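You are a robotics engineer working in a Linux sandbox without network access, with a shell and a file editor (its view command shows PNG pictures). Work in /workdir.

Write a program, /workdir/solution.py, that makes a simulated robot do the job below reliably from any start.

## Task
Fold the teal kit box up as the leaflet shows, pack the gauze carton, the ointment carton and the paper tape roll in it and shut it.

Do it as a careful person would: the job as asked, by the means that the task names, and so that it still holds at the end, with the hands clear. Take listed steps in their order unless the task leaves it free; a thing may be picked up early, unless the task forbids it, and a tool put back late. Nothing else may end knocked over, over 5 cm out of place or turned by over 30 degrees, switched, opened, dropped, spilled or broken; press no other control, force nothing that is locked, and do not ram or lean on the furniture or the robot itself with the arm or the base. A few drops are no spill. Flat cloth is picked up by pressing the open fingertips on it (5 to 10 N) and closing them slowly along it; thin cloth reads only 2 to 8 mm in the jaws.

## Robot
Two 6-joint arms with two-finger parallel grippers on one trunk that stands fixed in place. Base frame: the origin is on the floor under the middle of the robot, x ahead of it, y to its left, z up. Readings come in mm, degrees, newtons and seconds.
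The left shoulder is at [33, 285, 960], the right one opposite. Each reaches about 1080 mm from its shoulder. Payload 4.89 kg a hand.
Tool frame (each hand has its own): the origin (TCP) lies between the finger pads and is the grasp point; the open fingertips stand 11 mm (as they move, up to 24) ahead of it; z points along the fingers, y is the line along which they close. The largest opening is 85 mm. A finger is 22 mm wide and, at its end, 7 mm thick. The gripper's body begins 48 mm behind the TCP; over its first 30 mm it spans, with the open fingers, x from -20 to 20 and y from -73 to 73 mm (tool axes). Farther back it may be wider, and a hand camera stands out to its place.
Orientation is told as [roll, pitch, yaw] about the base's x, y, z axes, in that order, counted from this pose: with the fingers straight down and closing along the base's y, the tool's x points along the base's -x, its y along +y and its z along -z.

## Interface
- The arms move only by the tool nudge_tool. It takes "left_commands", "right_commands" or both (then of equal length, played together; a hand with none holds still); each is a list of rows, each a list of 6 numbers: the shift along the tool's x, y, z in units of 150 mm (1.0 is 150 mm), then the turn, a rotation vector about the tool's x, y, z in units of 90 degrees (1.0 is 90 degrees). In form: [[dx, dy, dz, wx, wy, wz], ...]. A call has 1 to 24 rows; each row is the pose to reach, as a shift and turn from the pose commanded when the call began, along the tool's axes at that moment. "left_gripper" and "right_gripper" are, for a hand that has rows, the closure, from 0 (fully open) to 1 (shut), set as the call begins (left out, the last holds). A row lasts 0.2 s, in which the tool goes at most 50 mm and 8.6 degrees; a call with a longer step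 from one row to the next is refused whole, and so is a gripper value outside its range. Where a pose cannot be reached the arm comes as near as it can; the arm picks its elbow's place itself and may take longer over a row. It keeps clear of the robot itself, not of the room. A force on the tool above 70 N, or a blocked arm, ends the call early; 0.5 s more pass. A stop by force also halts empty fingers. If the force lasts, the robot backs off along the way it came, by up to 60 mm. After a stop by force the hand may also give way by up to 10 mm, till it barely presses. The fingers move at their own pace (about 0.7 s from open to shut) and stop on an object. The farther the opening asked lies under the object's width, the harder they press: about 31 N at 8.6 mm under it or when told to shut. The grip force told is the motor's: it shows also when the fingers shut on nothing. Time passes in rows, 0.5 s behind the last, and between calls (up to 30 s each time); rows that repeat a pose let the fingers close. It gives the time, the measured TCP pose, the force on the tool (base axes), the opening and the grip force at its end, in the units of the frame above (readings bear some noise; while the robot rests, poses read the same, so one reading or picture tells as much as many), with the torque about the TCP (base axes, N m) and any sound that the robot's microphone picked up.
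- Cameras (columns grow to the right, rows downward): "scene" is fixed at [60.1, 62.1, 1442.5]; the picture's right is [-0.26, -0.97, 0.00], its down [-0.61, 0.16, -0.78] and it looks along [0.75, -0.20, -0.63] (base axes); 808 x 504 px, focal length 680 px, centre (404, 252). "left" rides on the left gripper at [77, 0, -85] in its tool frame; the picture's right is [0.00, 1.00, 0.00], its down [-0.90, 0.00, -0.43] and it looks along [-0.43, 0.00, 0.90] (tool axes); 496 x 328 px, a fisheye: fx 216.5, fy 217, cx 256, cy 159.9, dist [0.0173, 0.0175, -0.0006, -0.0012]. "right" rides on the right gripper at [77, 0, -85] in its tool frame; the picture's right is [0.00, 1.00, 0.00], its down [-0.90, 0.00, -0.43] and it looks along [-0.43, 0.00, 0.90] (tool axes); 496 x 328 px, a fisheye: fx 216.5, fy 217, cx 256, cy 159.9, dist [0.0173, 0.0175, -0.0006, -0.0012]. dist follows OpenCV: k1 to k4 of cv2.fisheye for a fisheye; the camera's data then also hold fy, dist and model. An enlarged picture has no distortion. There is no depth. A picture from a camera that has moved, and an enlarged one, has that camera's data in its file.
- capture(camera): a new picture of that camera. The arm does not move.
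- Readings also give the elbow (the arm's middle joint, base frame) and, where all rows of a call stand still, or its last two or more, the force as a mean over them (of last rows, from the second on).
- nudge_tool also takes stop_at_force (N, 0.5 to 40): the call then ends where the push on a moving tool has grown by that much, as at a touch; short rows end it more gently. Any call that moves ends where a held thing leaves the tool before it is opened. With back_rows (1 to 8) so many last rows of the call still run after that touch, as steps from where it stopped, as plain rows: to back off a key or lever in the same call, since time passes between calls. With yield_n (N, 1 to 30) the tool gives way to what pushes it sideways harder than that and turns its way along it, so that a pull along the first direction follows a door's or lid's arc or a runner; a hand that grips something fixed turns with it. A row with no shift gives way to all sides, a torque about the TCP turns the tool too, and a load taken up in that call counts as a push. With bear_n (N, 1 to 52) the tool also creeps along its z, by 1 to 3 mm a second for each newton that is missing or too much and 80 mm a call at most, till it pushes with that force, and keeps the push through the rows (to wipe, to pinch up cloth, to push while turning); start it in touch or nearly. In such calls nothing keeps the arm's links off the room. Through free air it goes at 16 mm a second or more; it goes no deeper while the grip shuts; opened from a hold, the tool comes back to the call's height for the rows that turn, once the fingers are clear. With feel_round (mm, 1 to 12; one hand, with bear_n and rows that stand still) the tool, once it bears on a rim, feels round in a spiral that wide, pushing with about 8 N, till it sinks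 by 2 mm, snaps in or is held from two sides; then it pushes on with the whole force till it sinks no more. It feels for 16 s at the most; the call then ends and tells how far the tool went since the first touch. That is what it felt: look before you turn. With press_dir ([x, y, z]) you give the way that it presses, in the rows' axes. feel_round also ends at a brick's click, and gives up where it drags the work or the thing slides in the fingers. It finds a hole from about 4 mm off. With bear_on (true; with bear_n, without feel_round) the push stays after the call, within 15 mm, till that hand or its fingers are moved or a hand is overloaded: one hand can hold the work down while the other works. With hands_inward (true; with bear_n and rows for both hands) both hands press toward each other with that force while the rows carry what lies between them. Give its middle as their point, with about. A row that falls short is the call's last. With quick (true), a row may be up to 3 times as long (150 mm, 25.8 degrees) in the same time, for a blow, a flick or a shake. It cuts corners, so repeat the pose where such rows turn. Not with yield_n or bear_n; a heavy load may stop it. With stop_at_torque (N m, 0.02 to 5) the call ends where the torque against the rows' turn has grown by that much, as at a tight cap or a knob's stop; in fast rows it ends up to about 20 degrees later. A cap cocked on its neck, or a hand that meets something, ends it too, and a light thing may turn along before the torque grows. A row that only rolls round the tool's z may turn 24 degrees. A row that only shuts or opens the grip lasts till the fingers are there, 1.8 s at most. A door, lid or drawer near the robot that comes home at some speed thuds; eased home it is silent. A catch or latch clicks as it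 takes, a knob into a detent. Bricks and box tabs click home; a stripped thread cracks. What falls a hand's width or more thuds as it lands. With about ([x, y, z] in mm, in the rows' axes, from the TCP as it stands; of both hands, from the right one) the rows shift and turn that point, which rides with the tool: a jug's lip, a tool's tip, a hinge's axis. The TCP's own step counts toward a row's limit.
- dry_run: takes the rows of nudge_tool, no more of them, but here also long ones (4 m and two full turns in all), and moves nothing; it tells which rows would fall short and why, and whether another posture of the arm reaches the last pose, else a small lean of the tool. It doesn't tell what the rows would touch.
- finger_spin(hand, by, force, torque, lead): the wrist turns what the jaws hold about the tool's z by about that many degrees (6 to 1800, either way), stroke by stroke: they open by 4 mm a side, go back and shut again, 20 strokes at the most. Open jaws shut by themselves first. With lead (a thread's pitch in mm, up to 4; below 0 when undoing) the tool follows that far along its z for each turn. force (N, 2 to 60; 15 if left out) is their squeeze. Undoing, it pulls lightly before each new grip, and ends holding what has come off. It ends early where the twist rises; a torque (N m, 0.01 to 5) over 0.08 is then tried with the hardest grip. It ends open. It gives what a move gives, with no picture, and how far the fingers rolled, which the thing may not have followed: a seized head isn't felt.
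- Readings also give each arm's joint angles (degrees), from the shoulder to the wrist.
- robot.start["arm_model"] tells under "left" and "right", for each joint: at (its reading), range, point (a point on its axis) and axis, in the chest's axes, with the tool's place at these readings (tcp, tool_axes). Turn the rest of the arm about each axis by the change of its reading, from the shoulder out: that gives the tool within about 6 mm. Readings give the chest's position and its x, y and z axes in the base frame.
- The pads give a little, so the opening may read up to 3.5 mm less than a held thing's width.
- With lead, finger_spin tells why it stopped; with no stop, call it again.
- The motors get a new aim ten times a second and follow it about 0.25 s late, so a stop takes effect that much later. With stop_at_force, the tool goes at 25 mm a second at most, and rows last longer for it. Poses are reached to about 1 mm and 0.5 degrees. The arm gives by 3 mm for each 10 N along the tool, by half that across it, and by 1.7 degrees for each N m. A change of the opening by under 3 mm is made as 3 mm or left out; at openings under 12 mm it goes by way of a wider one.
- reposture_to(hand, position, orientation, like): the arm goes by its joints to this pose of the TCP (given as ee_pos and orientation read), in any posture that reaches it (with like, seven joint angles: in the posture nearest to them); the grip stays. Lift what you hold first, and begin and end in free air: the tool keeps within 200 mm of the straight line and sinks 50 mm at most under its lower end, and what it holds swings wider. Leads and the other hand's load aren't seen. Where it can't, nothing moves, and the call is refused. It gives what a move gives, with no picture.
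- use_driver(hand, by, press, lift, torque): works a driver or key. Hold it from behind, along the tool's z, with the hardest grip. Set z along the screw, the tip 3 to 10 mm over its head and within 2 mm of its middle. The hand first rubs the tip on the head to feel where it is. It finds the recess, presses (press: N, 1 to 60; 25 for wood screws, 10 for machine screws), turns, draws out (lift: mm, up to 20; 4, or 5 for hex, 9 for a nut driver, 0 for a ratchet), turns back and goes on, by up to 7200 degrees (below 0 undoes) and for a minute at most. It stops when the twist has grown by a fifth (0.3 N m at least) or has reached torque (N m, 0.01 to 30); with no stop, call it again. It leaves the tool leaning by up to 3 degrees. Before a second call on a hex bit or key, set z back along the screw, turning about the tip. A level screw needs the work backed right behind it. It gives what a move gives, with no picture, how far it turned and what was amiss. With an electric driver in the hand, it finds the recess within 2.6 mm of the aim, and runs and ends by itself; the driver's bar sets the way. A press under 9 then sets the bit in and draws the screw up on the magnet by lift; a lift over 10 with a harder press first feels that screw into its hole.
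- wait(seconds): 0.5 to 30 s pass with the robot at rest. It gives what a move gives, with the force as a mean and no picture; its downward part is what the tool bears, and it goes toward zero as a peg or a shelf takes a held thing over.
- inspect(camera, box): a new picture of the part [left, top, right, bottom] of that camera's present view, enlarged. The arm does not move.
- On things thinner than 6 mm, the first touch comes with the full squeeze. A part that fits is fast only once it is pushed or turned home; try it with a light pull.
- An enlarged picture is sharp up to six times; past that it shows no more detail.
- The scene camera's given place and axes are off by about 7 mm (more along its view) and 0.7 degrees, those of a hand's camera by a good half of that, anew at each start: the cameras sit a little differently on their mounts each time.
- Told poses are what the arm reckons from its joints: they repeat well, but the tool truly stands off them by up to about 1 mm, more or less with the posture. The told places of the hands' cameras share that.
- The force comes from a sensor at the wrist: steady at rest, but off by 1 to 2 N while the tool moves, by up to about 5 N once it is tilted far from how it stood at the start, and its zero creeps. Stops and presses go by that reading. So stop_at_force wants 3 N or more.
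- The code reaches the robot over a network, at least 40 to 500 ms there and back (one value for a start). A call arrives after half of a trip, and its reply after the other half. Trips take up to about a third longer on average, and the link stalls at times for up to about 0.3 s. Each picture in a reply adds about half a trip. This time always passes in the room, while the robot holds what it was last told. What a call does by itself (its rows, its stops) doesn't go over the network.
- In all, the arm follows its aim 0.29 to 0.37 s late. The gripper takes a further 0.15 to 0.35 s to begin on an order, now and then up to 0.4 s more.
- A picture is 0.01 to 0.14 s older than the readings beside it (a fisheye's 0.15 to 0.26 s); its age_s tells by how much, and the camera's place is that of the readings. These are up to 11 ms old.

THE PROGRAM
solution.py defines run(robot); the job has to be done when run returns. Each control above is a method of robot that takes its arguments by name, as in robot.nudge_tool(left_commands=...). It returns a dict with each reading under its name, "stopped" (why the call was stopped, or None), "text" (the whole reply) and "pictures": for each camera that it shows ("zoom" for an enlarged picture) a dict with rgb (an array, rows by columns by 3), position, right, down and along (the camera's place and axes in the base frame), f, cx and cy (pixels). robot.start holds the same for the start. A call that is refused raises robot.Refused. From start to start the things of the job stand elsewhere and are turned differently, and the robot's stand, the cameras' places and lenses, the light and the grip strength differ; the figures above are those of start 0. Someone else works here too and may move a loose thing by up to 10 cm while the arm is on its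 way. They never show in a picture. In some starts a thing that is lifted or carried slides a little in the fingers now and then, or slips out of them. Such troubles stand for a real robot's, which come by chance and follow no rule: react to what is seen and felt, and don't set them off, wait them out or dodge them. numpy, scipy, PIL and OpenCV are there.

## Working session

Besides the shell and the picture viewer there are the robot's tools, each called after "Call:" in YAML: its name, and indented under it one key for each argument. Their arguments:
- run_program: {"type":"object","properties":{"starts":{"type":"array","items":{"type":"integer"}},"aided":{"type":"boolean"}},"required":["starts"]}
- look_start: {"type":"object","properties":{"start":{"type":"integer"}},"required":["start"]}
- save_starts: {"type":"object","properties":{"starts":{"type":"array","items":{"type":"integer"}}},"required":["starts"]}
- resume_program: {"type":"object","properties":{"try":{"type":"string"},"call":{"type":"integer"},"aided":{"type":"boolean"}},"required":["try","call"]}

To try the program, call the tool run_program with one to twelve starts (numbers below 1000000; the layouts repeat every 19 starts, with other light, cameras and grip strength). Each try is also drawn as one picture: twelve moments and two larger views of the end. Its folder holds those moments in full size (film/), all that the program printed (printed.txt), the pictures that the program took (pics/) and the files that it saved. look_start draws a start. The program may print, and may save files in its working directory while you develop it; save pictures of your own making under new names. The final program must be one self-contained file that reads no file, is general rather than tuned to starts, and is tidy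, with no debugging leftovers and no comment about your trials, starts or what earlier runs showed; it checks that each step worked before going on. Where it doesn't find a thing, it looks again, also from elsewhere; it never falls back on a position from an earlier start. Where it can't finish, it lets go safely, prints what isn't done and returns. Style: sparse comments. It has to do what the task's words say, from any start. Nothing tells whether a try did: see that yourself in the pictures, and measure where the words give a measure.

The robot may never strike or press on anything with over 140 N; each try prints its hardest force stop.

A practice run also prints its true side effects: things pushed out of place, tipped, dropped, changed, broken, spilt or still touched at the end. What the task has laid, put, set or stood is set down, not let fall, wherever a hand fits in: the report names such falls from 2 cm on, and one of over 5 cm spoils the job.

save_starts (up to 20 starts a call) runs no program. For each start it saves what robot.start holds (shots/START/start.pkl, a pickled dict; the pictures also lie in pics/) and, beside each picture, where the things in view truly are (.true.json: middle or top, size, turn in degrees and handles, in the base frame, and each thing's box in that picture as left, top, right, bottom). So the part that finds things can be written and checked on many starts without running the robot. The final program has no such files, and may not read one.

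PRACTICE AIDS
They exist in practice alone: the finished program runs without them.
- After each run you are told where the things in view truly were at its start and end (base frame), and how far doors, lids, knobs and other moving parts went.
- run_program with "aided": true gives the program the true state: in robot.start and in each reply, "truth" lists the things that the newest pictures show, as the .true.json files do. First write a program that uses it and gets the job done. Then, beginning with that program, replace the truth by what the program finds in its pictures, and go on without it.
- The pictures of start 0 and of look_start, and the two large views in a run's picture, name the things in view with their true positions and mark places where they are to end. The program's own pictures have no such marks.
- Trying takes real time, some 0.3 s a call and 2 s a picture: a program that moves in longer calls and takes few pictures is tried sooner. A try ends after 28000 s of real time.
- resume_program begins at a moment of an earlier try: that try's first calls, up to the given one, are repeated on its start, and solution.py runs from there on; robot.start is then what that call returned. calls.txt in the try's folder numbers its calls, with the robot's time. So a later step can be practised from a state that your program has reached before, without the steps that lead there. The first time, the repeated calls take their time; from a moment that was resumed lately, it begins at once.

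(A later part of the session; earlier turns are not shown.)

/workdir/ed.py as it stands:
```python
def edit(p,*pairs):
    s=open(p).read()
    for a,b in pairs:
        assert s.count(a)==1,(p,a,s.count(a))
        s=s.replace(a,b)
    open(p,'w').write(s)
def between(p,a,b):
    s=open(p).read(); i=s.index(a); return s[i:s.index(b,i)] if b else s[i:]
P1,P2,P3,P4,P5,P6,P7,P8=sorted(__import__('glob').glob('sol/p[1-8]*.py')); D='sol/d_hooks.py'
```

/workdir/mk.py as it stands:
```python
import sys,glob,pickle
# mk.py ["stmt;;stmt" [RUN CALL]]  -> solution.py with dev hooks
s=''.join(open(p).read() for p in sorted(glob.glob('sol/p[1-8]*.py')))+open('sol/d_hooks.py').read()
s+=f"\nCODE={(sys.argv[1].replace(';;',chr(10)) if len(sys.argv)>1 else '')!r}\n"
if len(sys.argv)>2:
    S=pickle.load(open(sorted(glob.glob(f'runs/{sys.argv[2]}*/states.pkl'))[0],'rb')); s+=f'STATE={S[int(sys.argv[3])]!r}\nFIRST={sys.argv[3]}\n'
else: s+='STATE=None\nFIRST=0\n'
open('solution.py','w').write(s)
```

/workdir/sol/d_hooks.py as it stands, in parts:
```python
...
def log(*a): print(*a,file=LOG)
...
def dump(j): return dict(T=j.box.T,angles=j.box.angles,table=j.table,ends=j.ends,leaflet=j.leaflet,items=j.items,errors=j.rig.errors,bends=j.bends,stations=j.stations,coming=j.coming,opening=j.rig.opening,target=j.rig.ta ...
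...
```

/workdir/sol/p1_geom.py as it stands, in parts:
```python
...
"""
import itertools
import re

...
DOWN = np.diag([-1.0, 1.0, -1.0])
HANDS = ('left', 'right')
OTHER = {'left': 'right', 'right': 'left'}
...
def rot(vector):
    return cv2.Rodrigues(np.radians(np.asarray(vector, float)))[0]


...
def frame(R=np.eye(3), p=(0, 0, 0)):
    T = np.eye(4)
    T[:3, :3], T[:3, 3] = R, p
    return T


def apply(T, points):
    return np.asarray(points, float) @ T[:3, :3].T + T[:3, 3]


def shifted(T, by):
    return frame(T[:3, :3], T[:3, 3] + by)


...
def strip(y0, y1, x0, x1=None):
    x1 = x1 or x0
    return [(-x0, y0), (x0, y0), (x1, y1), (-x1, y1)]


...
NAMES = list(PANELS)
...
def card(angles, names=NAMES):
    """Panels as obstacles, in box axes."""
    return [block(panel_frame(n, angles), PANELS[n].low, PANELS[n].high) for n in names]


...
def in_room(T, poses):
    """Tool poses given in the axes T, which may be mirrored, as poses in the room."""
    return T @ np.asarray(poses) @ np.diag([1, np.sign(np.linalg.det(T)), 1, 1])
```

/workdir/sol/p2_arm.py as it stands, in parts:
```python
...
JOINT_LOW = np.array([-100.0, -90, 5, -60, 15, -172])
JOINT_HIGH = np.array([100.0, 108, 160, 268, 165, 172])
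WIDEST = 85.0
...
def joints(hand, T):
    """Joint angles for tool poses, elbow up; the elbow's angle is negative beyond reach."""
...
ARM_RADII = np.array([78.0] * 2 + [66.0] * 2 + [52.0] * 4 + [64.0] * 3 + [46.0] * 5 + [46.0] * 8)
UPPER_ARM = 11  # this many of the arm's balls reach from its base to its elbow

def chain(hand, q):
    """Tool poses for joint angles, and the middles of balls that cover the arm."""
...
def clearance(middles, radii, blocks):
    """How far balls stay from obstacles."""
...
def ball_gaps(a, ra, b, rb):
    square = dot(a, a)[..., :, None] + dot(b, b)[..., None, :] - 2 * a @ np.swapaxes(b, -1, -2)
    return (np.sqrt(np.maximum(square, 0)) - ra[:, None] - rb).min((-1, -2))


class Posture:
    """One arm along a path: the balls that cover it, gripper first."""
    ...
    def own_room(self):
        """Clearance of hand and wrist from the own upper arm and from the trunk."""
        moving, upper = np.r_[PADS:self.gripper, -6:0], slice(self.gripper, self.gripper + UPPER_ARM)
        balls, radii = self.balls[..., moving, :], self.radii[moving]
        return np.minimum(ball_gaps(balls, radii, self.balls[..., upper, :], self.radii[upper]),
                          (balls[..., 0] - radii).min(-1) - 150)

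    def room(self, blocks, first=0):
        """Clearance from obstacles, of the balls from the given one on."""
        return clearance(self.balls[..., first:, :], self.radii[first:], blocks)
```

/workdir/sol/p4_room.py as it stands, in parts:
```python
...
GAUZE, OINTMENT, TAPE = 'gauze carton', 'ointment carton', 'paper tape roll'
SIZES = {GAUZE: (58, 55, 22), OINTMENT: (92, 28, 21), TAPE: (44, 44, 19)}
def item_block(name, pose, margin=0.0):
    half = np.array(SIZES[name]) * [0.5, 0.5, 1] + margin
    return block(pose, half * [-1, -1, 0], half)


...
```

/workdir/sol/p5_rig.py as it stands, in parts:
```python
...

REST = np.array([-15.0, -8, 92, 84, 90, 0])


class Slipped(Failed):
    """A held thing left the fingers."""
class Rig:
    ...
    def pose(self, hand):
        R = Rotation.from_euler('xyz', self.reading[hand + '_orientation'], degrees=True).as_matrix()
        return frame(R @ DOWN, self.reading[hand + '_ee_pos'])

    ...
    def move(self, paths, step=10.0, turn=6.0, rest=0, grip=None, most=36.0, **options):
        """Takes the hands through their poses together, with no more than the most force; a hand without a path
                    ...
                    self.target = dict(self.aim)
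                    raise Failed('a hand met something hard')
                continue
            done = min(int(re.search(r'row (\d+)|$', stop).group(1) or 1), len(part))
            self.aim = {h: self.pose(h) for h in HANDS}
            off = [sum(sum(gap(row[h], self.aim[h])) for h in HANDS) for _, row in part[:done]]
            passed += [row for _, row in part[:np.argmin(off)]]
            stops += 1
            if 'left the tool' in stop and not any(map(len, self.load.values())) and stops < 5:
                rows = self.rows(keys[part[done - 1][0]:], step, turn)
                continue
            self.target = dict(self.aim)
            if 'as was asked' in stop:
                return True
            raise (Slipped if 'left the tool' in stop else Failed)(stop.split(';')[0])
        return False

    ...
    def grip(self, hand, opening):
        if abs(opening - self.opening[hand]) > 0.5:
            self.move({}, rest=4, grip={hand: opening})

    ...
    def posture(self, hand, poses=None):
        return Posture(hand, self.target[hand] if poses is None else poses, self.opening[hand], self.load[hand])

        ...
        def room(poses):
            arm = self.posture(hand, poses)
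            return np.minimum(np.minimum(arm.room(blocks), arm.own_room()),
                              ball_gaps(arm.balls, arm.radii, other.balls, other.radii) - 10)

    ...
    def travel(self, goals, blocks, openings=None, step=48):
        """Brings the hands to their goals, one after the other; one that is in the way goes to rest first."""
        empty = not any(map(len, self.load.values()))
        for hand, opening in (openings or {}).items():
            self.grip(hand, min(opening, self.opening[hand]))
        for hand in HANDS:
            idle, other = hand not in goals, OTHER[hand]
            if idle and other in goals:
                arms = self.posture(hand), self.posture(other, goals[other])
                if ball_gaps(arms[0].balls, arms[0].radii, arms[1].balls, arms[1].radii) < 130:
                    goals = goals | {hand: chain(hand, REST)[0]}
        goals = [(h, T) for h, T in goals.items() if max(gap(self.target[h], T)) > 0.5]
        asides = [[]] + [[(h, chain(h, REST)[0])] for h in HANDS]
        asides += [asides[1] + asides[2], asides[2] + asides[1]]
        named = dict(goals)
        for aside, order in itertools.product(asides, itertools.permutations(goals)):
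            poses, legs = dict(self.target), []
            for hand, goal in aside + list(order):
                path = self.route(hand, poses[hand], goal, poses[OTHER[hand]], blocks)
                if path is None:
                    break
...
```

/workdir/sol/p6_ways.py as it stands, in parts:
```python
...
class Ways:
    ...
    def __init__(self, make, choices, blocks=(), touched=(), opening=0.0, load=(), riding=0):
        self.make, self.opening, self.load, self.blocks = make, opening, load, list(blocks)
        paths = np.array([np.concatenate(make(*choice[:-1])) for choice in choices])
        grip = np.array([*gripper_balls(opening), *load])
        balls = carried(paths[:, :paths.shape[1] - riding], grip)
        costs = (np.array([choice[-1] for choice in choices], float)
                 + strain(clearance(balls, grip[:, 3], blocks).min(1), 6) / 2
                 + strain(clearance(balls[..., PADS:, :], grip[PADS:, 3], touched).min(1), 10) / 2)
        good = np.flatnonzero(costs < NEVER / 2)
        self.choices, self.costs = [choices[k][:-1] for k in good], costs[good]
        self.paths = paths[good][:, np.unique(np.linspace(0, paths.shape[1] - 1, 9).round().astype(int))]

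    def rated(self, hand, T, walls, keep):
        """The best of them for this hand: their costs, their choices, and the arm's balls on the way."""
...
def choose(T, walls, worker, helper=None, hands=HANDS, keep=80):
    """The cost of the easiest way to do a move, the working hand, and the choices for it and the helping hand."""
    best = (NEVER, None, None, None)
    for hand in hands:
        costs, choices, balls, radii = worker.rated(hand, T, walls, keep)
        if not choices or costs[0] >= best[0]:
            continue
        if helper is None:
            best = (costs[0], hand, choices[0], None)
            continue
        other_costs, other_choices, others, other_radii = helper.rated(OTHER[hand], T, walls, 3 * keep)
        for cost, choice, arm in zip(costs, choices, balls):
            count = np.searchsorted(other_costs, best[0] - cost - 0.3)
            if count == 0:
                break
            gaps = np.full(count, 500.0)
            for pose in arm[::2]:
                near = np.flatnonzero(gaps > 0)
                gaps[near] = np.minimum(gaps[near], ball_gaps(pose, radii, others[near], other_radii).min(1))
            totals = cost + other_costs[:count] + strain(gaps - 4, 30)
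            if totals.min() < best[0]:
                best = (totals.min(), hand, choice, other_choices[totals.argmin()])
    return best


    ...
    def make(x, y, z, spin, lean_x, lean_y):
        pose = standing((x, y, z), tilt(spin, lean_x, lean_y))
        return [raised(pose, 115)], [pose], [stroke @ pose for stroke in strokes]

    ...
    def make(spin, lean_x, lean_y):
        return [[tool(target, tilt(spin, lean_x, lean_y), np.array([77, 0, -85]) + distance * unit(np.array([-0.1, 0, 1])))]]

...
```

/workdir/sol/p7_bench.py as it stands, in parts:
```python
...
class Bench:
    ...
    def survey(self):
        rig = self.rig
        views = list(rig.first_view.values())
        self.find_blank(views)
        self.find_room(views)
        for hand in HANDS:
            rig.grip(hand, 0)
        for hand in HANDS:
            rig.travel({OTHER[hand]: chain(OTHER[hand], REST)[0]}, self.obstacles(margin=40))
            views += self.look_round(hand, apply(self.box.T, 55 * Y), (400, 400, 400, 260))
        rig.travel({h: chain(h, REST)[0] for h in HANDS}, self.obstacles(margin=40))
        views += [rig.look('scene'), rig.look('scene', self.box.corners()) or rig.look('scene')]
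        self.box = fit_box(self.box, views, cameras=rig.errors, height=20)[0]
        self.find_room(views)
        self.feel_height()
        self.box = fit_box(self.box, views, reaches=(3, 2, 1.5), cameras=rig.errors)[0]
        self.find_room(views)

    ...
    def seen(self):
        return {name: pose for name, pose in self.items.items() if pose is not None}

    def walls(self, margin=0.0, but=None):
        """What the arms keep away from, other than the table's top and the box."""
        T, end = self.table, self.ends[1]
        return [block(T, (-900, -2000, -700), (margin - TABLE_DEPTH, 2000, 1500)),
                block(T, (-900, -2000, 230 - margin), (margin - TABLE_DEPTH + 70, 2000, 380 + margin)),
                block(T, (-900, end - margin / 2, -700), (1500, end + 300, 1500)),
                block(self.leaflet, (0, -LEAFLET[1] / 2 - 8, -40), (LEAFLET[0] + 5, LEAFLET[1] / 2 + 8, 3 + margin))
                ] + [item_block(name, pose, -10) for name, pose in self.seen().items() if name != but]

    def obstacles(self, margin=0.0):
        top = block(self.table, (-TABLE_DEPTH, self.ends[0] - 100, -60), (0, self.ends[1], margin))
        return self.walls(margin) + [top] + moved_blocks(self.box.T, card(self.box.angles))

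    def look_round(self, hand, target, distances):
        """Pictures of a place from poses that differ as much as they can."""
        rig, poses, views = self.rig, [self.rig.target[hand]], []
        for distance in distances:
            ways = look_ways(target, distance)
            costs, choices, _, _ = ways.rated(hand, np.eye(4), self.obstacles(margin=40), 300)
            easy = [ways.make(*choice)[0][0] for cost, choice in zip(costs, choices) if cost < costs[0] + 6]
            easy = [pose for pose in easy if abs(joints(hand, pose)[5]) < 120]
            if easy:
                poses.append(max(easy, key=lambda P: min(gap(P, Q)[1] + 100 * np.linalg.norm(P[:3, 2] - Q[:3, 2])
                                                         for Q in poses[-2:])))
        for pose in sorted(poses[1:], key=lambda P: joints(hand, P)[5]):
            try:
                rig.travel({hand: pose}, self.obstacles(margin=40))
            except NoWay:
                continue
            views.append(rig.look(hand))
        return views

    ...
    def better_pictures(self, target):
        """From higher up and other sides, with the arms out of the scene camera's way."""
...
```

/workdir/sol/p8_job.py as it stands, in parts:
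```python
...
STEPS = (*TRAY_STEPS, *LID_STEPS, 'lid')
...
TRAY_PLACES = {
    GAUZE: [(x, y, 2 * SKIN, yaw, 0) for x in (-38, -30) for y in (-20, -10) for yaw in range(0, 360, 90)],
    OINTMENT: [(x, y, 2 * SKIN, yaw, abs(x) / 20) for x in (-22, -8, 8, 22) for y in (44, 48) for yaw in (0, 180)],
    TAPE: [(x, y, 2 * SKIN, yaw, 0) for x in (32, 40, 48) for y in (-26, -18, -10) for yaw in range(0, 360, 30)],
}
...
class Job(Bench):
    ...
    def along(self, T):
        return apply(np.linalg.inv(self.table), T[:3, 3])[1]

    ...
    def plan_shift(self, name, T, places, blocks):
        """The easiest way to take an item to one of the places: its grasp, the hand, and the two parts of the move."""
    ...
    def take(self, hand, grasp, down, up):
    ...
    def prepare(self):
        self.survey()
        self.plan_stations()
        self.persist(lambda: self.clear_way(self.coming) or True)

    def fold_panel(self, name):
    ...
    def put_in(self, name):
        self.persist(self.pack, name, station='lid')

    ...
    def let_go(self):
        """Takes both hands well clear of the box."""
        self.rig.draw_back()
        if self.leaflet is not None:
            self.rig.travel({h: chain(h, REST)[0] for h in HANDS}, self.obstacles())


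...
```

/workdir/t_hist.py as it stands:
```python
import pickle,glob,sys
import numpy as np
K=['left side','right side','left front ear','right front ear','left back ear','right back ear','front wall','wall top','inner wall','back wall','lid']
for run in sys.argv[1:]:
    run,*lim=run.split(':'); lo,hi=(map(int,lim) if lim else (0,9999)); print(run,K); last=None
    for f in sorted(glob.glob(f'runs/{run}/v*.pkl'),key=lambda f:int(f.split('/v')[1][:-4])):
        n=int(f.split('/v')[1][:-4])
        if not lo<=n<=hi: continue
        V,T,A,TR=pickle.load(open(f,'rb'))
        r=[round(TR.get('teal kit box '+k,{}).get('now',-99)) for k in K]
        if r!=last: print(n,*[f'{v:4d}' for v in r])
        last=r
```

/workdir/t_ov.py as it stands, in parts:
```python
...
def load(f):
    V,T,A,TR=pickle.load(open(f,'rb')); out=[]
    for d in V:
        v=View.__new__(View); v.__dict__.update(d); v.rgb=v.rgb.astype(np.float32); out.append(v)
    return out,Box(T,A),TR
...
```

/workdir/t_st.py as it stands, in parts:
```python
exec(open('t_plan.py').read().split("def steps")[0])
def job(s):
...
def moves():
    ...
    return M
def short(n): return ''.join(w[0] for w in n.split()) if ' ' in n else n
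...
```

```bash
cd /workdir && export OMP_NUM_THREADS=1 && python - <<'EOF'
from ed import *
edit(P2,('''        """Clearance from obstacles, of the balls from the given one on."""
        return clearance(self.balls[..., first:, :], self.radii[first:], blocks)''','''        """Clearance from obstacles, of the moving balls from the given one on."""
        moving = np.r_[first:self.gripper, self.gripper + FIXED:len(self.radii)]
        return clearance(self.balls[..., moving, :], self.radii[moving], blocks)'''),
("UPPER_ARM = 11  # this many of the arm's balls reach from its base to its elbow","FIXED, UPPER_ARM = 2, 11  # this many of the arm's balls cover its base, and reach up to its elbow"))
edit(P5,("REST = np.array([-15.0, -8, 92, 84, 90, 0])\n\n\n","""def rest_pose(hand, blocks):
    \"\"\"A high pose, as far out of the scene camera's way as the room allows.\"\"\"
    poses = chain(hand, np.array([(pan, -22.0, 104, 82, 90, 0) for pan in (-20, -10, 0, 10)]))[0]
    return poses[np.minimum(Posture(hand, poses, WIDEST).room(blocks), 60).argmax()]


"""),
("goals | {hand: chain(hand, REST)[0]}","goals | {hand: rest_pose(hand, blocks)}"),
("[[(h, chain(h, REST)[0])] for h in HANDS]","[[(h, rest_pose(h, blocks))] for h in HANDS]"))
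s=open(P7).read()
s=s.replace("rig.travel({OTHER[hand]: chain(OTHER[hand], REST)[0]}, self.obstacles(margin=40))","self.park([OTHER[hand]])").replace("rig.travel({h: chain(h, REST)[0] for h in HANDS}, self.obstacles(margin=40))","self.park(HANDS)")
s=s.replace('''    def look_round(self''','''    def park(self, hands):
        """Takes hands to rest, where there is a free way."""
        for hand in hands:
            for blocks in (self.obstacles(margin=40), self.obstacles()):
                with contextlib.suppress(NoWay):
                    self.rig.travel({hand: rest_pose(hand, blocks)}, blocks)
                    break

    def look_round(self''')
open(P7,'w').write(s)
edit(P1,("import itertools\n","import contextlib\nimport itertools\n"))
edit(P8,("self.rig.travel({h: chain(h, REST)[0] for h in HANDS}, self.obstacles())","self.park(HANDS)"))
edit(P7,("LEAFLET[1] / 2 + 8, 3 + margin))","LEAFLET[1] / 2 + 8, 9 + margin))"))
edit(P6,('''        self.paths = paths[good][:, np.unique(np.linspace(0, paths.shape[1] - 1, 9).round().astype(int))]''',
'''        ends = np.cumsum([len(stage) for stage in make(*choices[0][:-1])]) - 1
        self.paths = paths[good][:, np.union1d(ends, np.linspace(0, ends[-1], 7).round().astype(int))]'''),
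("            for pose in arm[::2]:","            for pose in arm:"))
EOF
cat > t_dry.py <<'EOF'
exec(open('t_st.py').read().rsplit("if __name__",1)[0])
import traceback
class Ghost:
    Refused=KeyError
    def __init__(s,n): s.start=pickle.load(open(f'shots/{n}/start.pkl','rb')); s.d={k:v for k,v in s.start.items() if k!='pictures'}; s.job=None; s.n=0; s.rows=0; s.reset()
    def reset(s): s.least={}
    def wait(s,seconds): return s.d
    def nudge_tool(s,**k):
        s.n+=1; d=dict(s.d); d['stopped']=None; d['text']=''; arms={}; j=s.job
        for h in HANDS:
            P=j.rig.pose(h); rows=np.array(k[h+'_commands']); Q=np.array([P@frame(rot(r[3:]*90),r[:3]*150) for r in rows]); s.rows+=len(rows)/2
            if h+'_gripper' in k: d[h+'_grip_width']=85*(1-k[h+'_gripper'])
            d[h+'_ee_pos']=Q[-1][:3,3]; d[h+'_orientation']=Rotation.from_matrix(Q[-1][:3,:3]@DOWN).as_euler('xyz',degrees=True)
            a=arms[h]=Posture(h,Q,d[h+'_grip_width'],j.rig.load[h]); W=j.walls(); q=joints(h,Q)
            for n,v in (('leaf',a.room(W[3:4])),('wall',a.room(W[:3])),('own',a.own_room()),('q',np.minimum(q-JOINT_LOW,JOINT_HIGH-q))): s.least[n]=min(s.least.get(n,999),v.min())
        s.least['arms']=min(s.least.get('arms',999),ball_gaps(arms['left'].balls,arms['left'].radii,arms['right'].balls,arms['right'].radii).min())
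        s.d=d; return d
class Dry(Job):
    def __init__(s,n):
        g=Ghost(n); super().__init__(g); g.job=s; j=job(n); s.table,s.ends,s.leaflet,s.items,s.box=j.table,j.ends,j.leaflet,j.items,j.box
        s.rig.look=lambda *a:None; s.rig.holds=lambda h:True; s.log=[]
    def survey(s):
        for h in HANDS: s.rig.grip(h,0)
        k=0
        for h in HANDS: s.park([OTHER[h]]); k+=len(s.look_round(h,apply(s.box.T,55*Y),(400,400,400,260)))
        s.park(HANDS); s.log.append(f'views{k}')
    def locate(s,*a,**k): pass
    def sight(s,*a): pass
    def press(s,poses,force=15):
        s.rig.move({h:shifted(p,-5*Z) for h,p in poses.items()}); s.rig.heard+='click'*(force==18)*2; return dict.fromkeys(poses,5.)
    def note_trouble(s,e): s.log.append('TROUBLE '+str(e)[:40]+' '+'/'.join(f.name for f in traceback.extract_tb(e.__traceback__)[-3:]))
    def plan(s,*a,**k):
        P=Job.plan(s,*a,**k); s.log.append(P[0][0][0]) if V else 0; return P
    def shift_item(s,n,T,*a):
        Job.shift_item(s,n,T,*a); s.log.append('moved '+n[0]) if T is s.table else 0
V=os.environ.get('V')
if __name__=='__main__':
  for n in map(int,sys.argv[1:]):
    j=Dry(n); g=j.rig.robot; t0=time.process_time(); out=[]
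    steps=[('prep',j.prepare)]+[(short(m),j.fold_panel,m) for m in STEPS[:-1]]+[(m[0].upper(),j.put_in,m) for m in SIZES]+[('close',j.close),('go',j.let_go)]
    for name,f,*a in steps:
        g.reset(); j.log=[]
        try:
            f(*a)
            if os.environ.get('BP') and name!='go': j.log.append(f'bp{len(j.better_pictures(apply(j.box.T,40*Y)))}')
        except Failed as e: out.append(f'{name} FAILED {e} {j.log[:2]}'); break
        low={k:round(v) for k,v in g.least.items() if v<{'leaf':6,'wall':10,'own':5,'q':0,'arms':8}[k]}
        if low or j.log: out.append(f"{name}:{' '.join(j.log)}{low or ''}")
    print(n,f'calls {g.n} rows {g.rows:.0f} cpu {time.process_time()-t0:.0f}',[round(j.along(T)) for T in list(j.stations.values())[::-1]][::2],'; '.join(out),flush=True)
EOF
(python t_dry.py 0 1 2 3 4 5 6 7 8 9 > /tmp/d1.txt 2>&1 &); timeout 570 python t_dry.py 10 11 12 13 14 15 16 17 18 > /tmp/d2.txt 2>&1; cat /tmp/d1.txt /tmp/d2.txt | cut -c1-420
```

```text
0 calls 250 rows 2882 cpu 76 [-107, -107, -107, -107, -107, -107, -107] prep:views8
1 calls 283 rows 3213 cpu 64 [64, 64, 64, 64, 64, -112, -112] prep:views8 moved g; fs:{'wall': 6}; O:{'wall': 9}
2 calls 261 rows 2913 cpu 86 [-33, -33, -33, -33, -231, -231, -77] prep:views7 moved p
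3 calls 284 rows 3285 cpu 66 [-99, -99, -99, -99, -99, -275, -77] prep:views8; back:{'arms': 7}
4 calls 274 rows 3153 cpu 77 [-38, -38, -38, -38, -38, -236, -236] prep:views8 moved p
5 calls 275 rows 3075 cpu 74 [65, 65, 65, 65, 65, -89, -89] prep:views8 moved g
6 calls 257 rows 2820 cpu 80 [-63, -63, -63, -63, -129, -129, -129] prep:views7 moved p; fw:{'wall': 2}
10 calls 253 rows 2975 cpu 78 [-126, -126, -126, -126, -126, -126, -126] prep:views8
11 calls 246 rows 2819 cpu 80 [-46, -46, -46, -46, -46, -46, -46] prep:views8; fw:{'leaf': 6}
12 calls 225 rows 2643 cpu 93 [-47, -47, -47, -47, -311, -311, -91] prep:views7; fs:{'wall': 5}; P FAILED no free way for the right and left hand ['TROUBLE no free way for the right and left hand shift_item/shift_item/travel', 'TROUBLE no free way for the right and left hand shift_item/shift_item/travel']
13 calls 244 rows 2845 cpu 77 [-127, -127, -127, -127, -127, -127, -127] prep:views8
14 calls 259 rows 2875 cpu 88 [-40, -40, -40, -40, -106, -106, -106] prep:views7 moved g; fw:{'wall': 3}
15 calls 260 rows 3073 cpu 77 [-74, -74, -74, -74, -74, -74, -74] prep:views8
16 calls 260 rows 2870 cpu 62 [-26, -26, -26, -26, -26, -268, -26] prep:views7; front:{'q': -1}; fw:{'wall': 6}
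```

```bash
cd /workdir && sleep 200; export OMP_NUM_THREADS=1; tail -n 3 /tmp/d1.txt | cut -c1-420; (python t_dry.py 17 18 > /tmp/d2.txt 2>&1 &) ; cat > /tmp/t.py <<'EOF'
exec(open('t_dry.py').read().split("if __name__=='__main__':\n  for n")[0])
j=Dry(12); j.prepare()
for m in STEPS[:-1]: j.fold_panel(m)
for m in (GAUZE,OINTMENT): j.put_in(m)
grasp,hand,(take,taking),(put,putting)=j.plan_shift(TAPE,j.box.T,TRAY_PLACES[TAPE],[item_block(n, np.linalg.inv(j.box.T) @ p, 1) for n, p in j.seen().items() if n != TAPE]+card(j.box.angles, [n for n in NAMES if n not in ('base', 'back', 'lid')]))
G=in_room(j.items[TAPE], take.make(*taking)[0][0]); print(hand,grasp.lean,taking,putting,G[:3,3],joints(hand,G))
B=j.obstacles(); j.rig.opening[hand]=take.opening
a=j.rig.posture(hand,G); print([round(float(a.room([b]))) for b in B],a.own_room())
for h in HANDS:
    R=rest_pose(h,B); b=j.rig.posture(h,R); print(h,'rest',joints(h,R),b.room(B),ball_gaps(a.balls,a.radii,b.balls,b.radii),'now',joints(h,j.rig.target[h]))
pickle.dump((j.rig.target,G,B,hand),open('/tmp/case.pkl','wb'))
EOF
python /tmp/t.py; cat /tmp/d2.txt
```

```text
7 calls 290 rows 3222 cpu 67 [42, 42, 42, 42, 42, -134, -134] prep:views8 moved o moved p
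8 calls 261 rows 2996 cpu 80 [-197, -197, -197, -197, -197, -197, -197] prep:views8 moved g
9 calls 253 rows 2759 cpu 64 [-21, -21, -21, -21, -21, -241, -43] prep:views8; O:{'wall': 7}
right 0 (0, 0, 0, 0) (40, -10, 2.8, 150) [393.  419.  868.5] [59.8 70.6 18.1 88.7 90.  89.8]
[156, 93, 500, 73, 274, 331, 109, 115, 228, 208, 211, 215, 334, 366, 465, 313, 302, 359, 409, 210, 211, 305, 350] 139.17834247663075
left rest [-20. -22. 104.  82.  90.   0.] 91.64051564763668 -24.38982520045268 now [ 18.9  33.4  92.5 120.9 104.2 109.4]
right rest [-20. -22. 104.  82.  90.   0.] 372.5929434427497 -156.0 now [-20. -22. 104.  82.  90.   0.]
17 calls 258 rows 2913 cpu 59 [-162, -162, -162, -162, -162, -162, -162] prep:views8
```

```bash
cd /workdir && export OMP_NUM_THREADS=1 && python - <<'EOF'
from ed import *
edit(P6,('''        if helper is None:
            best = (costs[0], hand, choices[0], None)
            continue
        other_costs, other_choices, others, other_radii = helper.rated(OTHER[hand], T, walls, 3 * keep)
''','''        if helper is None:
            idle = Posture(OTHER[hand], rest_pose(OTHER[hand], walls), WIDEST)
            other_costs, other_choices, others, other_radii = np.zeros(1), [None], idle.balls[None, None], idle.radii + 12
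        else:
            other_costs, other_choices, others, other_radii = helper.rated(OTHER[hand], T, walls, 3 * keep)
'''))
EOF
(BP=1 python t_dry.py 2 9 6 > /tmp/d1.txt 2>&1 &); BP=1 timeout 570 python t_dry.py 12 18 3 > /tmp/d2.txt 2>&1; cat /tmp/d1.txt /tmp/d2.txt | cut -c1-520
```

```text
2 calls 411 rows 5586 cpu 78 [-33, -33, -33, -33, -231, -231, -77] prep:views7 moved p bp5; fs:bp5; ns:bp5; ffe:bp5; nfe:bp5; fbe:bp5; nbe:bp5; front:bp5; inner:bp5; back:bp4; fw:bp4; nw:bp4; flap:bp4; G:bp5; O:bp5; P:bp5; close:bp5
9 calls 419 rows 5743 cpu 82 [-21, -21, -21, -21, -21, -241, -43] prep:views8 bp5; fs:bp4; ns:bp5; ffe:bp5; nfe:bp4; fbe:bp5; nbe:bp5; front:bp4; inner:bp4; back:bp5; fw:bp5; nw:bp5; flap:bp5; G:bp5; O:bp5{'wall': 7}; P:bp5; close:bp5
6 calls 401 rows 5373 cpu 68 [-63, -63, -63, -63, -129, -129, -129] prep:views7 moved p bp5; fs:bp5; ns:bp5; ffe:bp5; nfe:bp5; fbe:bp5; nbe:bp5; front:bp5; inner:bp5; back:bp5; fw:bp5{'wall': 2}; nw:bp5; flap:bp5; G:bp5; O:bp5; P:bp5; close:bp5
12 calls 407 rows 5485 cpu 83 [-47, -47, -47, -47, -311, -311, -91] prep:views7 bp5; fs:bp5{'wall': 5}; ns:bp5; ffe:bp5; nfe:bp5; fbe:bp5; nbe:bp5; front:bp5; inner:bp5; back:bp4; fw:bp4; nw:bp4; flap:bp4; G:bp5; O:bp5; P:bp5; close:bp5
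18 calls 424 rows 5569 cpu 66 [-136, -136, -136, -136, -136, -114, -114] prep:views8 moved p bp5; fs:bp4; ns:bp4; ffe:bp4; nfe:bp4; fbe:bp4; nbe:bp4; front:bp5; inner:bp4; back:bp5; fw:bp5; nw:bp5; flap:bp5; G:bp5; O:bp5; P:bp5; close:bp5
3 calls 449 rows 6014 cpu 118 [-99, -99, -99, -99, -99, -275, -77] prep:views8 bp5; fs:bp4; ns:bp4; ffe:bp4; nfe:bp2; fbe:bp5; nbe:bp5; front:bp4; inner:bp5; back:bp5{'arms': 7}; fw:bp5; nw:bp5; flap:bp5; G:bp5; O:bp5; P:bp5; close:bp5
```

```bash
cd /workdir
cat > lg.py <<'EOF'
import sys,re,glob
# lg.py RUN [full]: the noteworthy lines of the dev logs
for f in sorted(glob.glob(f'runs/{sys.argv[1]}*/log.txt')):
    L=open(f).read().splitlines(); print('==',f.split('/')[1]); step=''; out=[]
    for l in L:
        if l.startswith('#'): step=l; out.append(re.sub(r'^#(\d+) (fold )?','',l).replace('far ','f').replace('near ','n').replace('front ear','fe').replace('back ear','be').replace('shift_item ','').replace(' carton','').replace('paper ','')); continue
        if l.startswith('stations'): out.append(','.join(dict.fromkeys(re.findall(r':(-?\d+)',l)))+l[l.index(' d '):]); continue
        m=re.match(r' (\d+) see(\d?) \S+ (?:err \[\s*(\S+)\s+(\S+)\s*\] (\S+) )?\s*(\S+)/\S+ sd\S+(.*)',l)
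        if m:
            bad=m[3] and (max(abs(float(m[3])),abs(float(m[4])))>2.5 or abs(float(m[5]))>1.3)
            if m[2] or bad or float(m[6])<.7: out.append('\n    '+l.strip()[:150]+'\n   ')
            elif m[7] and '=' in m[7]: out.append(m[7].strip().split()[0].split('=')[1] if len(m[7].split())<4 else '['+m[7].strip()+']')
        elif 'TROUBLE' in l or ('STOP' in l and 'left the tool' not in l) or 'thud' in l or 'Error' in l or 'force' in l: out.append('\n    '+l.strip()[:150]+'\n   ')
        elif 'click' in l: out.append('click')
    s=re.sub(r'\n   +\n','\n',' '.join(out)); print(s[:int(sys.argv[2]) if len(sys.argv)>2 else 2200])
EOF
python lg.py 036_start12 900; python mk.py
```

```text
== 036_start12
plan_stations -61,-127 d 1.0 drag drag drag drag fside 154 126(84) 
    TROUBLE 104 NoWay no free way for the left hand in fold locate better_pictures travel
    -26(-1) drag -26(-1) -26(-1) fside 154 -26(-1) 88(88) nside 155 88(88) ffe 154 90(90) nfe 163 98(97) fbe 160 93(94) 
    TROUBLE 222 NoWay no free way for the left hand in fold locate better_pictures travel
    nbe 160 95(96) front 90 43(42) roll_over 83(78) click carry back 90 36(36) lay_lid_flat 4(4) fwing 166 
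    STOP 345 stopped in row 10 (left hand): the arm was blocked (forearm on somethi
    TROUBLE 345 Failed stopped in row 10 (left hand): the arm was blocked (forearm on somethi in persist crease fold move
    fwing 166 
    STOP 356 stopped in row 10 (left hand): the arm was blocked (forearm on somethi
    TROUBLE 356 Failed stopped in row 10 (left hand): the arm was blocked (forearm on somethi in persist crease fold m
```

Call:
run_program:
  starts: [1,2,4,9,12]
  aided: true

```text
start 1: the program ran to its end; ended at 1708 s after 683 calls; force stops 0; side effects: none; picture: runs/043_start1/film.png
truly, at the start (base frame, mm): teal kit box middle [726.0, -142.0, 741.0], turned 52.0 degrees; gauze carton middle [911.0, -460.0, 751.0], turned 143.0 degrees; teal kit box inside top [725.0, -141.0, 743.0], turned 52.0 degrees; ointment carton middle [1048.0, -430.0, 750.0], turned -166.0 degrees; paper tape roll middle [417.0, 70.0, 749.0], turned 71.0 degrees; teal kit box lid flap middle [507.0, 32.0, 741.0], turned to 0.0 degrees (shut 90.0, open 0.0); teal kit box right lid wing middle [639.0, 61.0, 741.0], turned to 0.0 degrees (shut 90.0, open 0.0); teal kit box lid middle [576.0, -23.0, 741.0], turned to 0.0 degrees (shut 90.0, open 0.0); teal kit box back wall middle [649.0, -81.0, 741.0], turned to -0.0 degrees (shut 90.0, open 0.0); teal kit box left lid wing middle [509.0, -104.0, 741.0], turned to 0.0 degrees (shut 90.0, open 0.0); teal kit box right back ear middle [721.0, 9.0, 741.0], turned to 0.0 degrees (shut 90.0, open 0.0); teal kit box left front ear middle [733.0, -294.0, 741.0], turned to -0.0 degrees (shut 90.0, open 0.0); teal kit box left back ear middle [578.0, -172.0, 741.0], turned to 0.0 degrees (shut 90.0, open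 0.0); teal kit box left side middle [655.0, -232.0, 741.0], turned to 0.0 degrees (shut 90.0, open 0.0); teal kit box right side middle [798.0, -51.0, 741.0], turned to 0.0 degrees (shut 90.0, open 0.0); leaflet middle [952.0, 31.0, 873.0], turned -45.0 degrees
truly, at the end (base frame, mm): teal kit box middle [602.0, -81.0, 741.0], turned -138.0 degrees; gauze carton middle [531.0, 230.0, 751.0], turned -136.0 degrees; teal kit box inside top [603.0, -82.0, 743.0], turned -138.0 degrees; ointment carton middle [679.0, 208.0, 750.0], turned 105.0 degrees
truly, parts that move: teal kit box lid flap turns from 90 (shut) to 0 (open) degrees: 0 at the start, 0 to 109.4 on the way, 87.8 at the end; teal kit box right lid wing turns from 90 (shut) to 0 (open) degrees: 0 at the start, 0 to 160.5 on the way, 95.9 at the end; teal kit box lid turns from 90 (shut) to 0 (open) degrees: 0 at the start, -2.6 to 91.9 on the way, 91.9 at the end; teal kit box back wall turns from 90 (shut) to 0 (open) degrees: -0 at the start, -0.2 to 90.7 on the way, 87.9 at the end; teal kit box left lid wing turns from 90 (shut) to 0 (open) degrees: 0 at the start, 0 to 161.3 on the way, 96.4 at the end; teal kit box right back ear turns from 90 (shut) to 0 (open) degrees: 0 at the start, -56.2 to 156.3 on the way, 93.2 at the end; teal kit box left front ear turns from 90 (shut) to 0 (open) degrees: -0 at the start, -37.1 to 166.2 on the way, 89.6 at the end; teal kit box left back ear turns from 90 (shut) to 0 (open) degrees: 0 at the start, -37 to 162.3 on the way, 93.8 at the end
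The box is folded, packed and shut.

start 2: the program ran to its end; ended at 1472 s after 618 calls; force stops 0; side effects: none; picture: runs/043_start2/film.png
truly, at the start (base frame, mm): teal kit box middle [619.0, 316.0, 741.0], turned -83.0 degrees; gauze carton middle [994.0, 304.0, 751.0], turned 133.0 degrees; teal kit box inside top [621.0, 316.0, 743.0], turned -83.0 degrees; ointment carton middle [920.0, 549.0, 750.0], turned -51.0 degrees; paper tape roll middle [391.0, 340.0, 749.0], turned 145.0 degrees; teal kit box left front ear middle [505.0, 418.0, 741.0], turned to -0.0 degrees (shut 90.0, open 0.0); teal kit box right front ear middle [534.0, 189.0, 741.0], turned to -0.0 degrees (shut 90.0, open 0.0); teal kit box right side middle [633.0, 201.0, 741.0], turned to 0.0 degrees (shut 90.0, open 0.0); leaflet middle [640.0, 646.0, 873.0], turned 1.0 degrees; teal kit box inner wall middle [468.0, 297.0, 741.0], turned to 0.0 degrees (shut 90.0, open 0.0); teal kit box wall top middle [494.0, 300.0, 741.0], turned to -0.0 degrees (shut 90.0, open 0.0); teal kit box left side middle [604.0, 431.0, 741.0], turned to 0.0 degrees (shut 90.0, open 0.0); teal kit box front wall middle [521.0, 303.0, 741.0], turned to -0.0 degrees (shut 90.0, open 0.0); teal kit box right back ear middle [730.0, 214.0, 741.0], turned to 0.0 degrees (shut 90.0, open 0.0)
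truly, at the end (base frame, mm): teal kit box middle [572.0, 318.0, 741.0], turned -94.0 degrees; gauze carton middle [556.0, 348.0, 754.0], turned 176.0 degrees; teal kit box inside top [574.0, 318.0, 743.0], turned -94.0 degrees; ointment carton middle [619.0, 325.0, 753.0], turned -94.0 degrees; paper tape roll middle [553.0, 290.0, 752.0], turned 81.0 degrees; teal kit box wall top middle [502.0, 323.0, 790.0], turned to 86.4 degrees (shut 90.0, open 0.0); teal kit box front wall middle [498.0, 323.0, 766.0], turned to 89.4 degrees (shut 90.0, open 0.0); teal kit box inner wall middle [505.0, 323.0, 766.0], turned to 92.7 degrees (shut 90.0, open 0.0); teal kit box lid flap middle [510.0, 322.0, 767.0], turned to 86.1 degrees (shut 90.0, open 0.0); teal kit box lid middle [579.0, 317.0, 788.0], turned to 93.6 degrees (shut 90.0, open 0.0); teal kit box left lid wing middle [583.0, 400.0, 770.0], turned to 101.8 degrees (shut 90.0, open 0.0); teal kit box left side middle [579.0, 409.0, 766.0], turned to 90.2 degrees (shut 90.0, open 0.0); teal kit box right front ear middle [497.0, 261.0, 766.0], turned to 89.6 degrees (shut 90.0, open 0.0)
truly, parts that move: teal kit box left front ear turns from 90 (shut) to 0 (open) degrees: -0 at the start, -59.8 to 152.4 on the way, 89.6 at the end; teal kit box right front ear turns from 90 (shut) to 0 (open) degrees: -0 at the start, -30.7 to 163.6 on the way, 89.6 at the end; teal kit box right side turns from 90 (shut) to 0 (open) degrees: 0 at the start, 0 to 147.3 on the way, 89.7 at the end; teal kit box inner wall turns from 90 (shut) to 0 (open) degrees: 0 at the start, 0 to 108.8 on the way, 92.7 at the end; teal kit box wall top turns from 90 (shut) to 0 (open) degrees: -0 at the start, -0 to 97.8 on the way,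 86.4 at the end; teal kit box left side turns from 90 (shut) to 0 (open) degrees: 0 at the start, 0 to 155.7 on the way, 90.2 at the end; teal kit box front wall turns from 90 (shut) to 0 (open) degrees: -0 at the start, -0 to 90.7 on the way, 89.4 at the end; teal kit box right back ear turns from 90 (shut) to 0 (open) degrees: 0 at the start, -30.6 to 166.6 on the way, 91.3 at the end
The box is folded, packed and shut.

start 4: the program ran to its end; ended at 1302 s after 606 calls; force stops 0; side effects: none; picture: runs/043_start4/film.png
truly, at the start (base frame, mm): teal kit box middle [702.0, -166.0, 741.0], turned -154.0 degrees; gauze carton middle [1035.0, -276.0, 751.0], turned -159.0 degrees; teal kit box inside top [703.0, -167.0, 743.0], turned -154.0 degrees; ointment carton middle [946.0, -488.0, 750.0], turned -118.0 degrees; paper tape roll middle [535.0, 17.0, 749.0], turned -116.0 degrees; teal kit box inner wall middle [635.0, -28.0, 741.0], turned to -0.0 degrees (shut 90.0, open 0.0); teal kit box right back ear middle [641.0, -304.0, 741.0], turned to 0.0 degrees (shut 90.0, open 0.0); teal kit box wall top middle [647.0, -53.0, 741.0], turned to -0.0 degrees (shut 90.0, open 0.0); teal kit box right side middle [598.0, -216.0, 741.0], turned to 0.0 degrees (shut 90.0, open 0.0); teal kit box front wall middle [659.0, -77.0, 741.0], turned to -0.0 degrees (shut 90.0, open 0.0); teal kit box right lid wing middle [693.0, -386.0, 741.0], turned to 0.0 degrees (shut 90.0, open 0.0); teal kit box right front ear middle [554.0, -127.0, 741.0], turned to -0.0 degrees (shut 90.0, open 0.0); teal kit box left front ear middle [762.0, -25.0, 741.0], turned to -0.0 degrees (shut 90.0, open 0.0); teal kit box back wall middle [745.0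, -254.0, 741.0], turned to -0.0 degrees (shut 90.0, open 0.0)
truly, at the end (base frame, mm): teal kit box middle [560.0, -38.0, 741.0], turned -140.0 degrees; gauze carton middle [571.0, -5.0, 754.0], turned -49.0 degrees; teal kit box inside top [561.0, -39.0, 743.0], turned -140.0 degrees; ointment carton middle [598.0, -69.0, 753.0], turned -140.0 degrees; paper tape roll middle [529.0, -51.0, 752.0], turned -46.0 degrees
truly, parts that move: teal kit box inner wall turns from 90 (shut) to 0 (open) degrees: -0 at the start, -0 to 108.7 on the way, 96.7 at the end; teal kit box right back ear turns from 90 (shut) to 0 (open) degrees: 0 at the start, -25.1 to 159.3 on the way, 89.5 at the end; teal kit box wall top turns from 90 (shut) to 0 (open) degrees: -0 at the start, -0 to 98.5 on the way, 82.3 at the end; teal kit box right side turns from 90 (shut) to 0 (open) degrees: 0 at the start, 0 to 145.1 on the way, 89.5 at the end; teal kit box front wall turns from 90 (shut) to 0 (open) degrees: -0 at the start, -0 to 90.7 on the way, 89.4 at the end; teal kit box right lid wing turns from 90 (shut) to 0 (open) degrees: 0 at the start, 0 to 159.4 on the way, 95.2 at the end; teal kit box right front ear turns from 90 (shut) to 0 (open) degrees: -0 at the start, -25.2 to 160.9 on the way, 89.6 at the end; teal kit box left front ear turns from 90 (shut) to 0 (open) degrees: -0 at the start, -23.1 to 151.7 on the way, 89.6 at the end
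The box is folded, packed and shut.

start 9: the program ran to its end; ended at 1683 s after 610 calls; force stops 0; side effects: none; picture: runs/043_start9/film.png
truly, at the start (base frame, mm): teal kit box middle [627.0, -231.0, 741.0], turned -130.0 degrees; gauze carton middle [1020.0, -331.0, 751.0], turned -65.0 degrees; teal kit box inside top [628.0, -232.0, 743.0], turned -130.0 degrees; ointment carton middle [965.0, -560.0, 750.0], turned 39.0 degrees; paper tape roll middle [572.0, 0.0, 749.0], turned 17.0 degrees; teal kit box right back ear middle [628.0, -383.0, 741.0], turned to 0.0 degrees (shut 90.0, open 0.0); teal kit box right side middle [553.0, -320.0, 741.0], turned to 0.0 degrees (shut 90.0, open 0.0); teal kit box right lid wing middle [708.0, -437.0, 741.0], turned to 0.0 degrees (shut 90.0, open 0.0); teal kit box right front ear middle [476.0, -256.0, 741.0], turned to -0.0 degrees (shut 90.0, open 0.0); teal kit box left front ear middle [625.0, -79.0, 741.0], turned to -0.0 degrees (shut 90.0, open 0.0); teal kit box back wall middle [702.0, -295.0, 741.0], turned to -0.0 degrees (shut 90.0, open 0.0); teal kit box inner wall middle [510.0, -133.0, 741.0], turned to 0.0 degrees (shut 90.0, open 0.0); teal kit box wall top middle [531.0, -151.0, 741.0], turned to -0.0 degrees (shut 90.0, open 0.0); teal kit box lid middle [774.0, -354.0, 741.0], turned to -0.0 degrees (shut 90.0, open 0.0); teal kit box front wall middle [552.0, -168.0, 741.0], turned to -0.0 degrees (shut 90.0, open 0.0); leaflet middle [869.0, -36.0, 873.0], turned -45.0 degrees
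truly, at the end (base frame, mm): teal kit box middle [629.0, -247.0, 741.0], turned -140.0 degrees; gauze carton middle [639.0, -213.0, 754.0], turned -140.0 degrees; teal kit box inside top [630.0, -249.0, 743.0], turned -140.0 degrees; ointment carton middle [648.0, -290.0, 753.0], turned -141.0 degrees; paper tape roll middle [599.0, -261.0, 752.0], turned 87.0 degrees; teal kit box right lid wing middle [566.0, -305.0, 770.0], turned to 95.5 degrees (shut 90.0, open 0.0); teal kit box right side middle [558.0, -306.0, 766.0], turned to 89.7 degrees (shut 90.0, open 0.0)
truly, parts that move: teal kit box right back ear turns from 90 (shut) to 0 (open) degrees: 0 at the start, -41.9 to 162.4 on the way, 92.1 at the end; teal kit box right side turns from 90 (shut) to 0 (open) degrees: 0 at the start, 0 to 149.9 on the way, 89.7 at the end; teal kit box right lid wing turns from 90 (shut) to 0 (open) degrees: 0 at the start, 0 to 159.7 on the way, 95.5 at the end; teal kit box right front ear turns from 90 (shut) to 0 (open) degrees: -0 at the start, -42 to 160.9 on the way, 89.6 at the end; teal kit box left front ear turns from 90 (shut) to 0 (open) degrees: -0 at the start, -57.1 to 151.3 on the way, 89.6 at the end; teal kit box back wall turns from 90 (shut) to 0 (open) degrees: -0 at the start, -0 to 90.8 on the way, 87.7 at the end; teal kit box inner wall turns from 90 (shut) to 0 (open) degrees: 0 at the start, 0 to 108.8 on the way, 92.6 at the end; teal kit box wall top turns from 90 (shut) to 0 (open) degrees: -0 at the start, -0 to 98.7 on the way, 86.5 at the end
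The box is folded, packed and shut.

start 12: the program ran to its end; ended at 1456 s after 616 calls; force stops 0; side effects: none; picture: runs/043_start12/film.png
truly, at the start (base frame, mm): teal kit box middle [641.0, 253.0, 741.0], turned -114.0 degrees; gauze carton middle [1068.0, 381.0, 751.0], turned -3.0 degrees; teal kit box inside top [643.0, 252.0, 743.0], turned -114.0 degrees; ointment carton middle [1007.0, 240.0, 750.0], turned -10.0 degrees; paper tape roll middle [393.0, 419.0, 749.0], turned -30.0 degrees; leaflet middle [690.0, 539.0, 873.0], turned 0.0 degrees; teal kit box left front ear middle [597.0, 399.0, 741.0], turned to -0.0 degrees (shut 90.0, open 0.0); teal kit box inner wall middle [502.0, 315.0, 741.0], turned to -0.0 degrees (shut 90.0, open 0.0); teal kit box wall top middle [526.0, 304.0, 741.0], turned to -0.0 degrees (shut 90.0, open 0.0); teal kit box front wall middle [551.0, 292.0, 741.0], turned to -0.0 degrees (shut 90.0, open 0.0); teal kit box left side middle [688.0, 358.0, 741.0], turned to 0.0 degrees (shut 90.0, open 0.0); teal kit box right side middle [594.0, 147.0, 741.0], turned to 0.0 degrees (shut 90.0, open 0.0); teal kit box right back ear middle [683.0, 107.0, 741.0], turned to 0.0 degrees (shut 90.0, open 0.0); teal kit box right front ear middle [503.0, 188.0, 741.0], turned to -0.0 degrees (shut 90.0, open 0.0); teal kit box right lid wing middle [776.0, 77.0, 741.0], turned to 0.0 degrees (shut 90.0, open 0.0); teal kit box left back ear middle [777.0, 318.0, 741.0], turned to 0.0 degrees (shut 90.0, open 0.0)
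truly, at the end (base frame, mm): teal kit box middle [577.0, 219.0, 741.0], turned -95.0 degrees; gauze carton middle [562.0, 250.0, 754.0], turned -6.0 degrees; teal kit box inside top [579.0, 219.0, 743.0], turned -95.0 degrees; ointment carton middle [623.0, 223.0, 753.0], turned 85.0 degrees; paper tape roll middle [557.0, 188.0, 752.0], turned 84.0 degrees; teal kit box wall top middle [506.0, 226.0, 790.0], turned to 86.1 degrees (shut 90.0, open 0.0); teal kit box front wall middle [503.0, 226.0, 766.0], turned to 89.4 degrees (shut 90.0, open 0.0); teal kit box inner wall middle [510.0, 225.0, 766.0], turned to 93.0 degrees (shut 90.0, open 0.0); teal kit box lid flap middle [514.0, 225.0, 767.0], turned to 86.1 degrees (shut 90.0, open 0.0); teal kit box lid middle [584.0, 218.0, 788.0], turned to 93.6 degrees (shut 90.0, open 0.0); teal kit box left lid wing middle [589.0, 302.0, 770.0], turned to 101.3 degrees (shut 90.0, open 0.0); teal kit box left side middle [586.0, 310.0, 766.0], turned to 90.5 degrees (shut 90.0, open 0.0)
truly, parts that move: teal kit box left front ear turns from 90 (shut) to 0 (open) degrees: -0 at the start, -60.4 to 151.6 on the way, 89.6 at the end; teal kit box inner wall turns from 90 (shut) to 0 (open) degrees: -0 at the start, -0 to 109 on the way, 93 at the end; teal kit box wall top turns from 90 (shut) to 0 (open) degrees: -0 at the start, -0 to 98.7 on the way, 86.1 at the end; teal kit box front wall turns from 90 (shut) to 0 (open) degrees: -0 at the start, -0 to 90.7 on the way, 89.4 at the end; teal kit box left side turns from 90 (shut) to 0 (open) degrees: 0 at the start, 0 to 156.4 on the way, 90.5 at the end; teal kit box right side turns from 90 (shut) to 0 (open) degrees: 0 at the start, 0 to 147.9 on the way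, 90.1 at the end; teal kit box right back ear turns from 90 (shut) to 0 (open) degrees: 0 at the start, -33.2 to 164.4 on the way, 91.5 at the end; teal kit box right front ear turns from 90 (shut) to 0 (open) degrees: -0 at the start, -33.3 to 164.8 on the way, 89.6 at the end
The box is folded, packed and shut.
```

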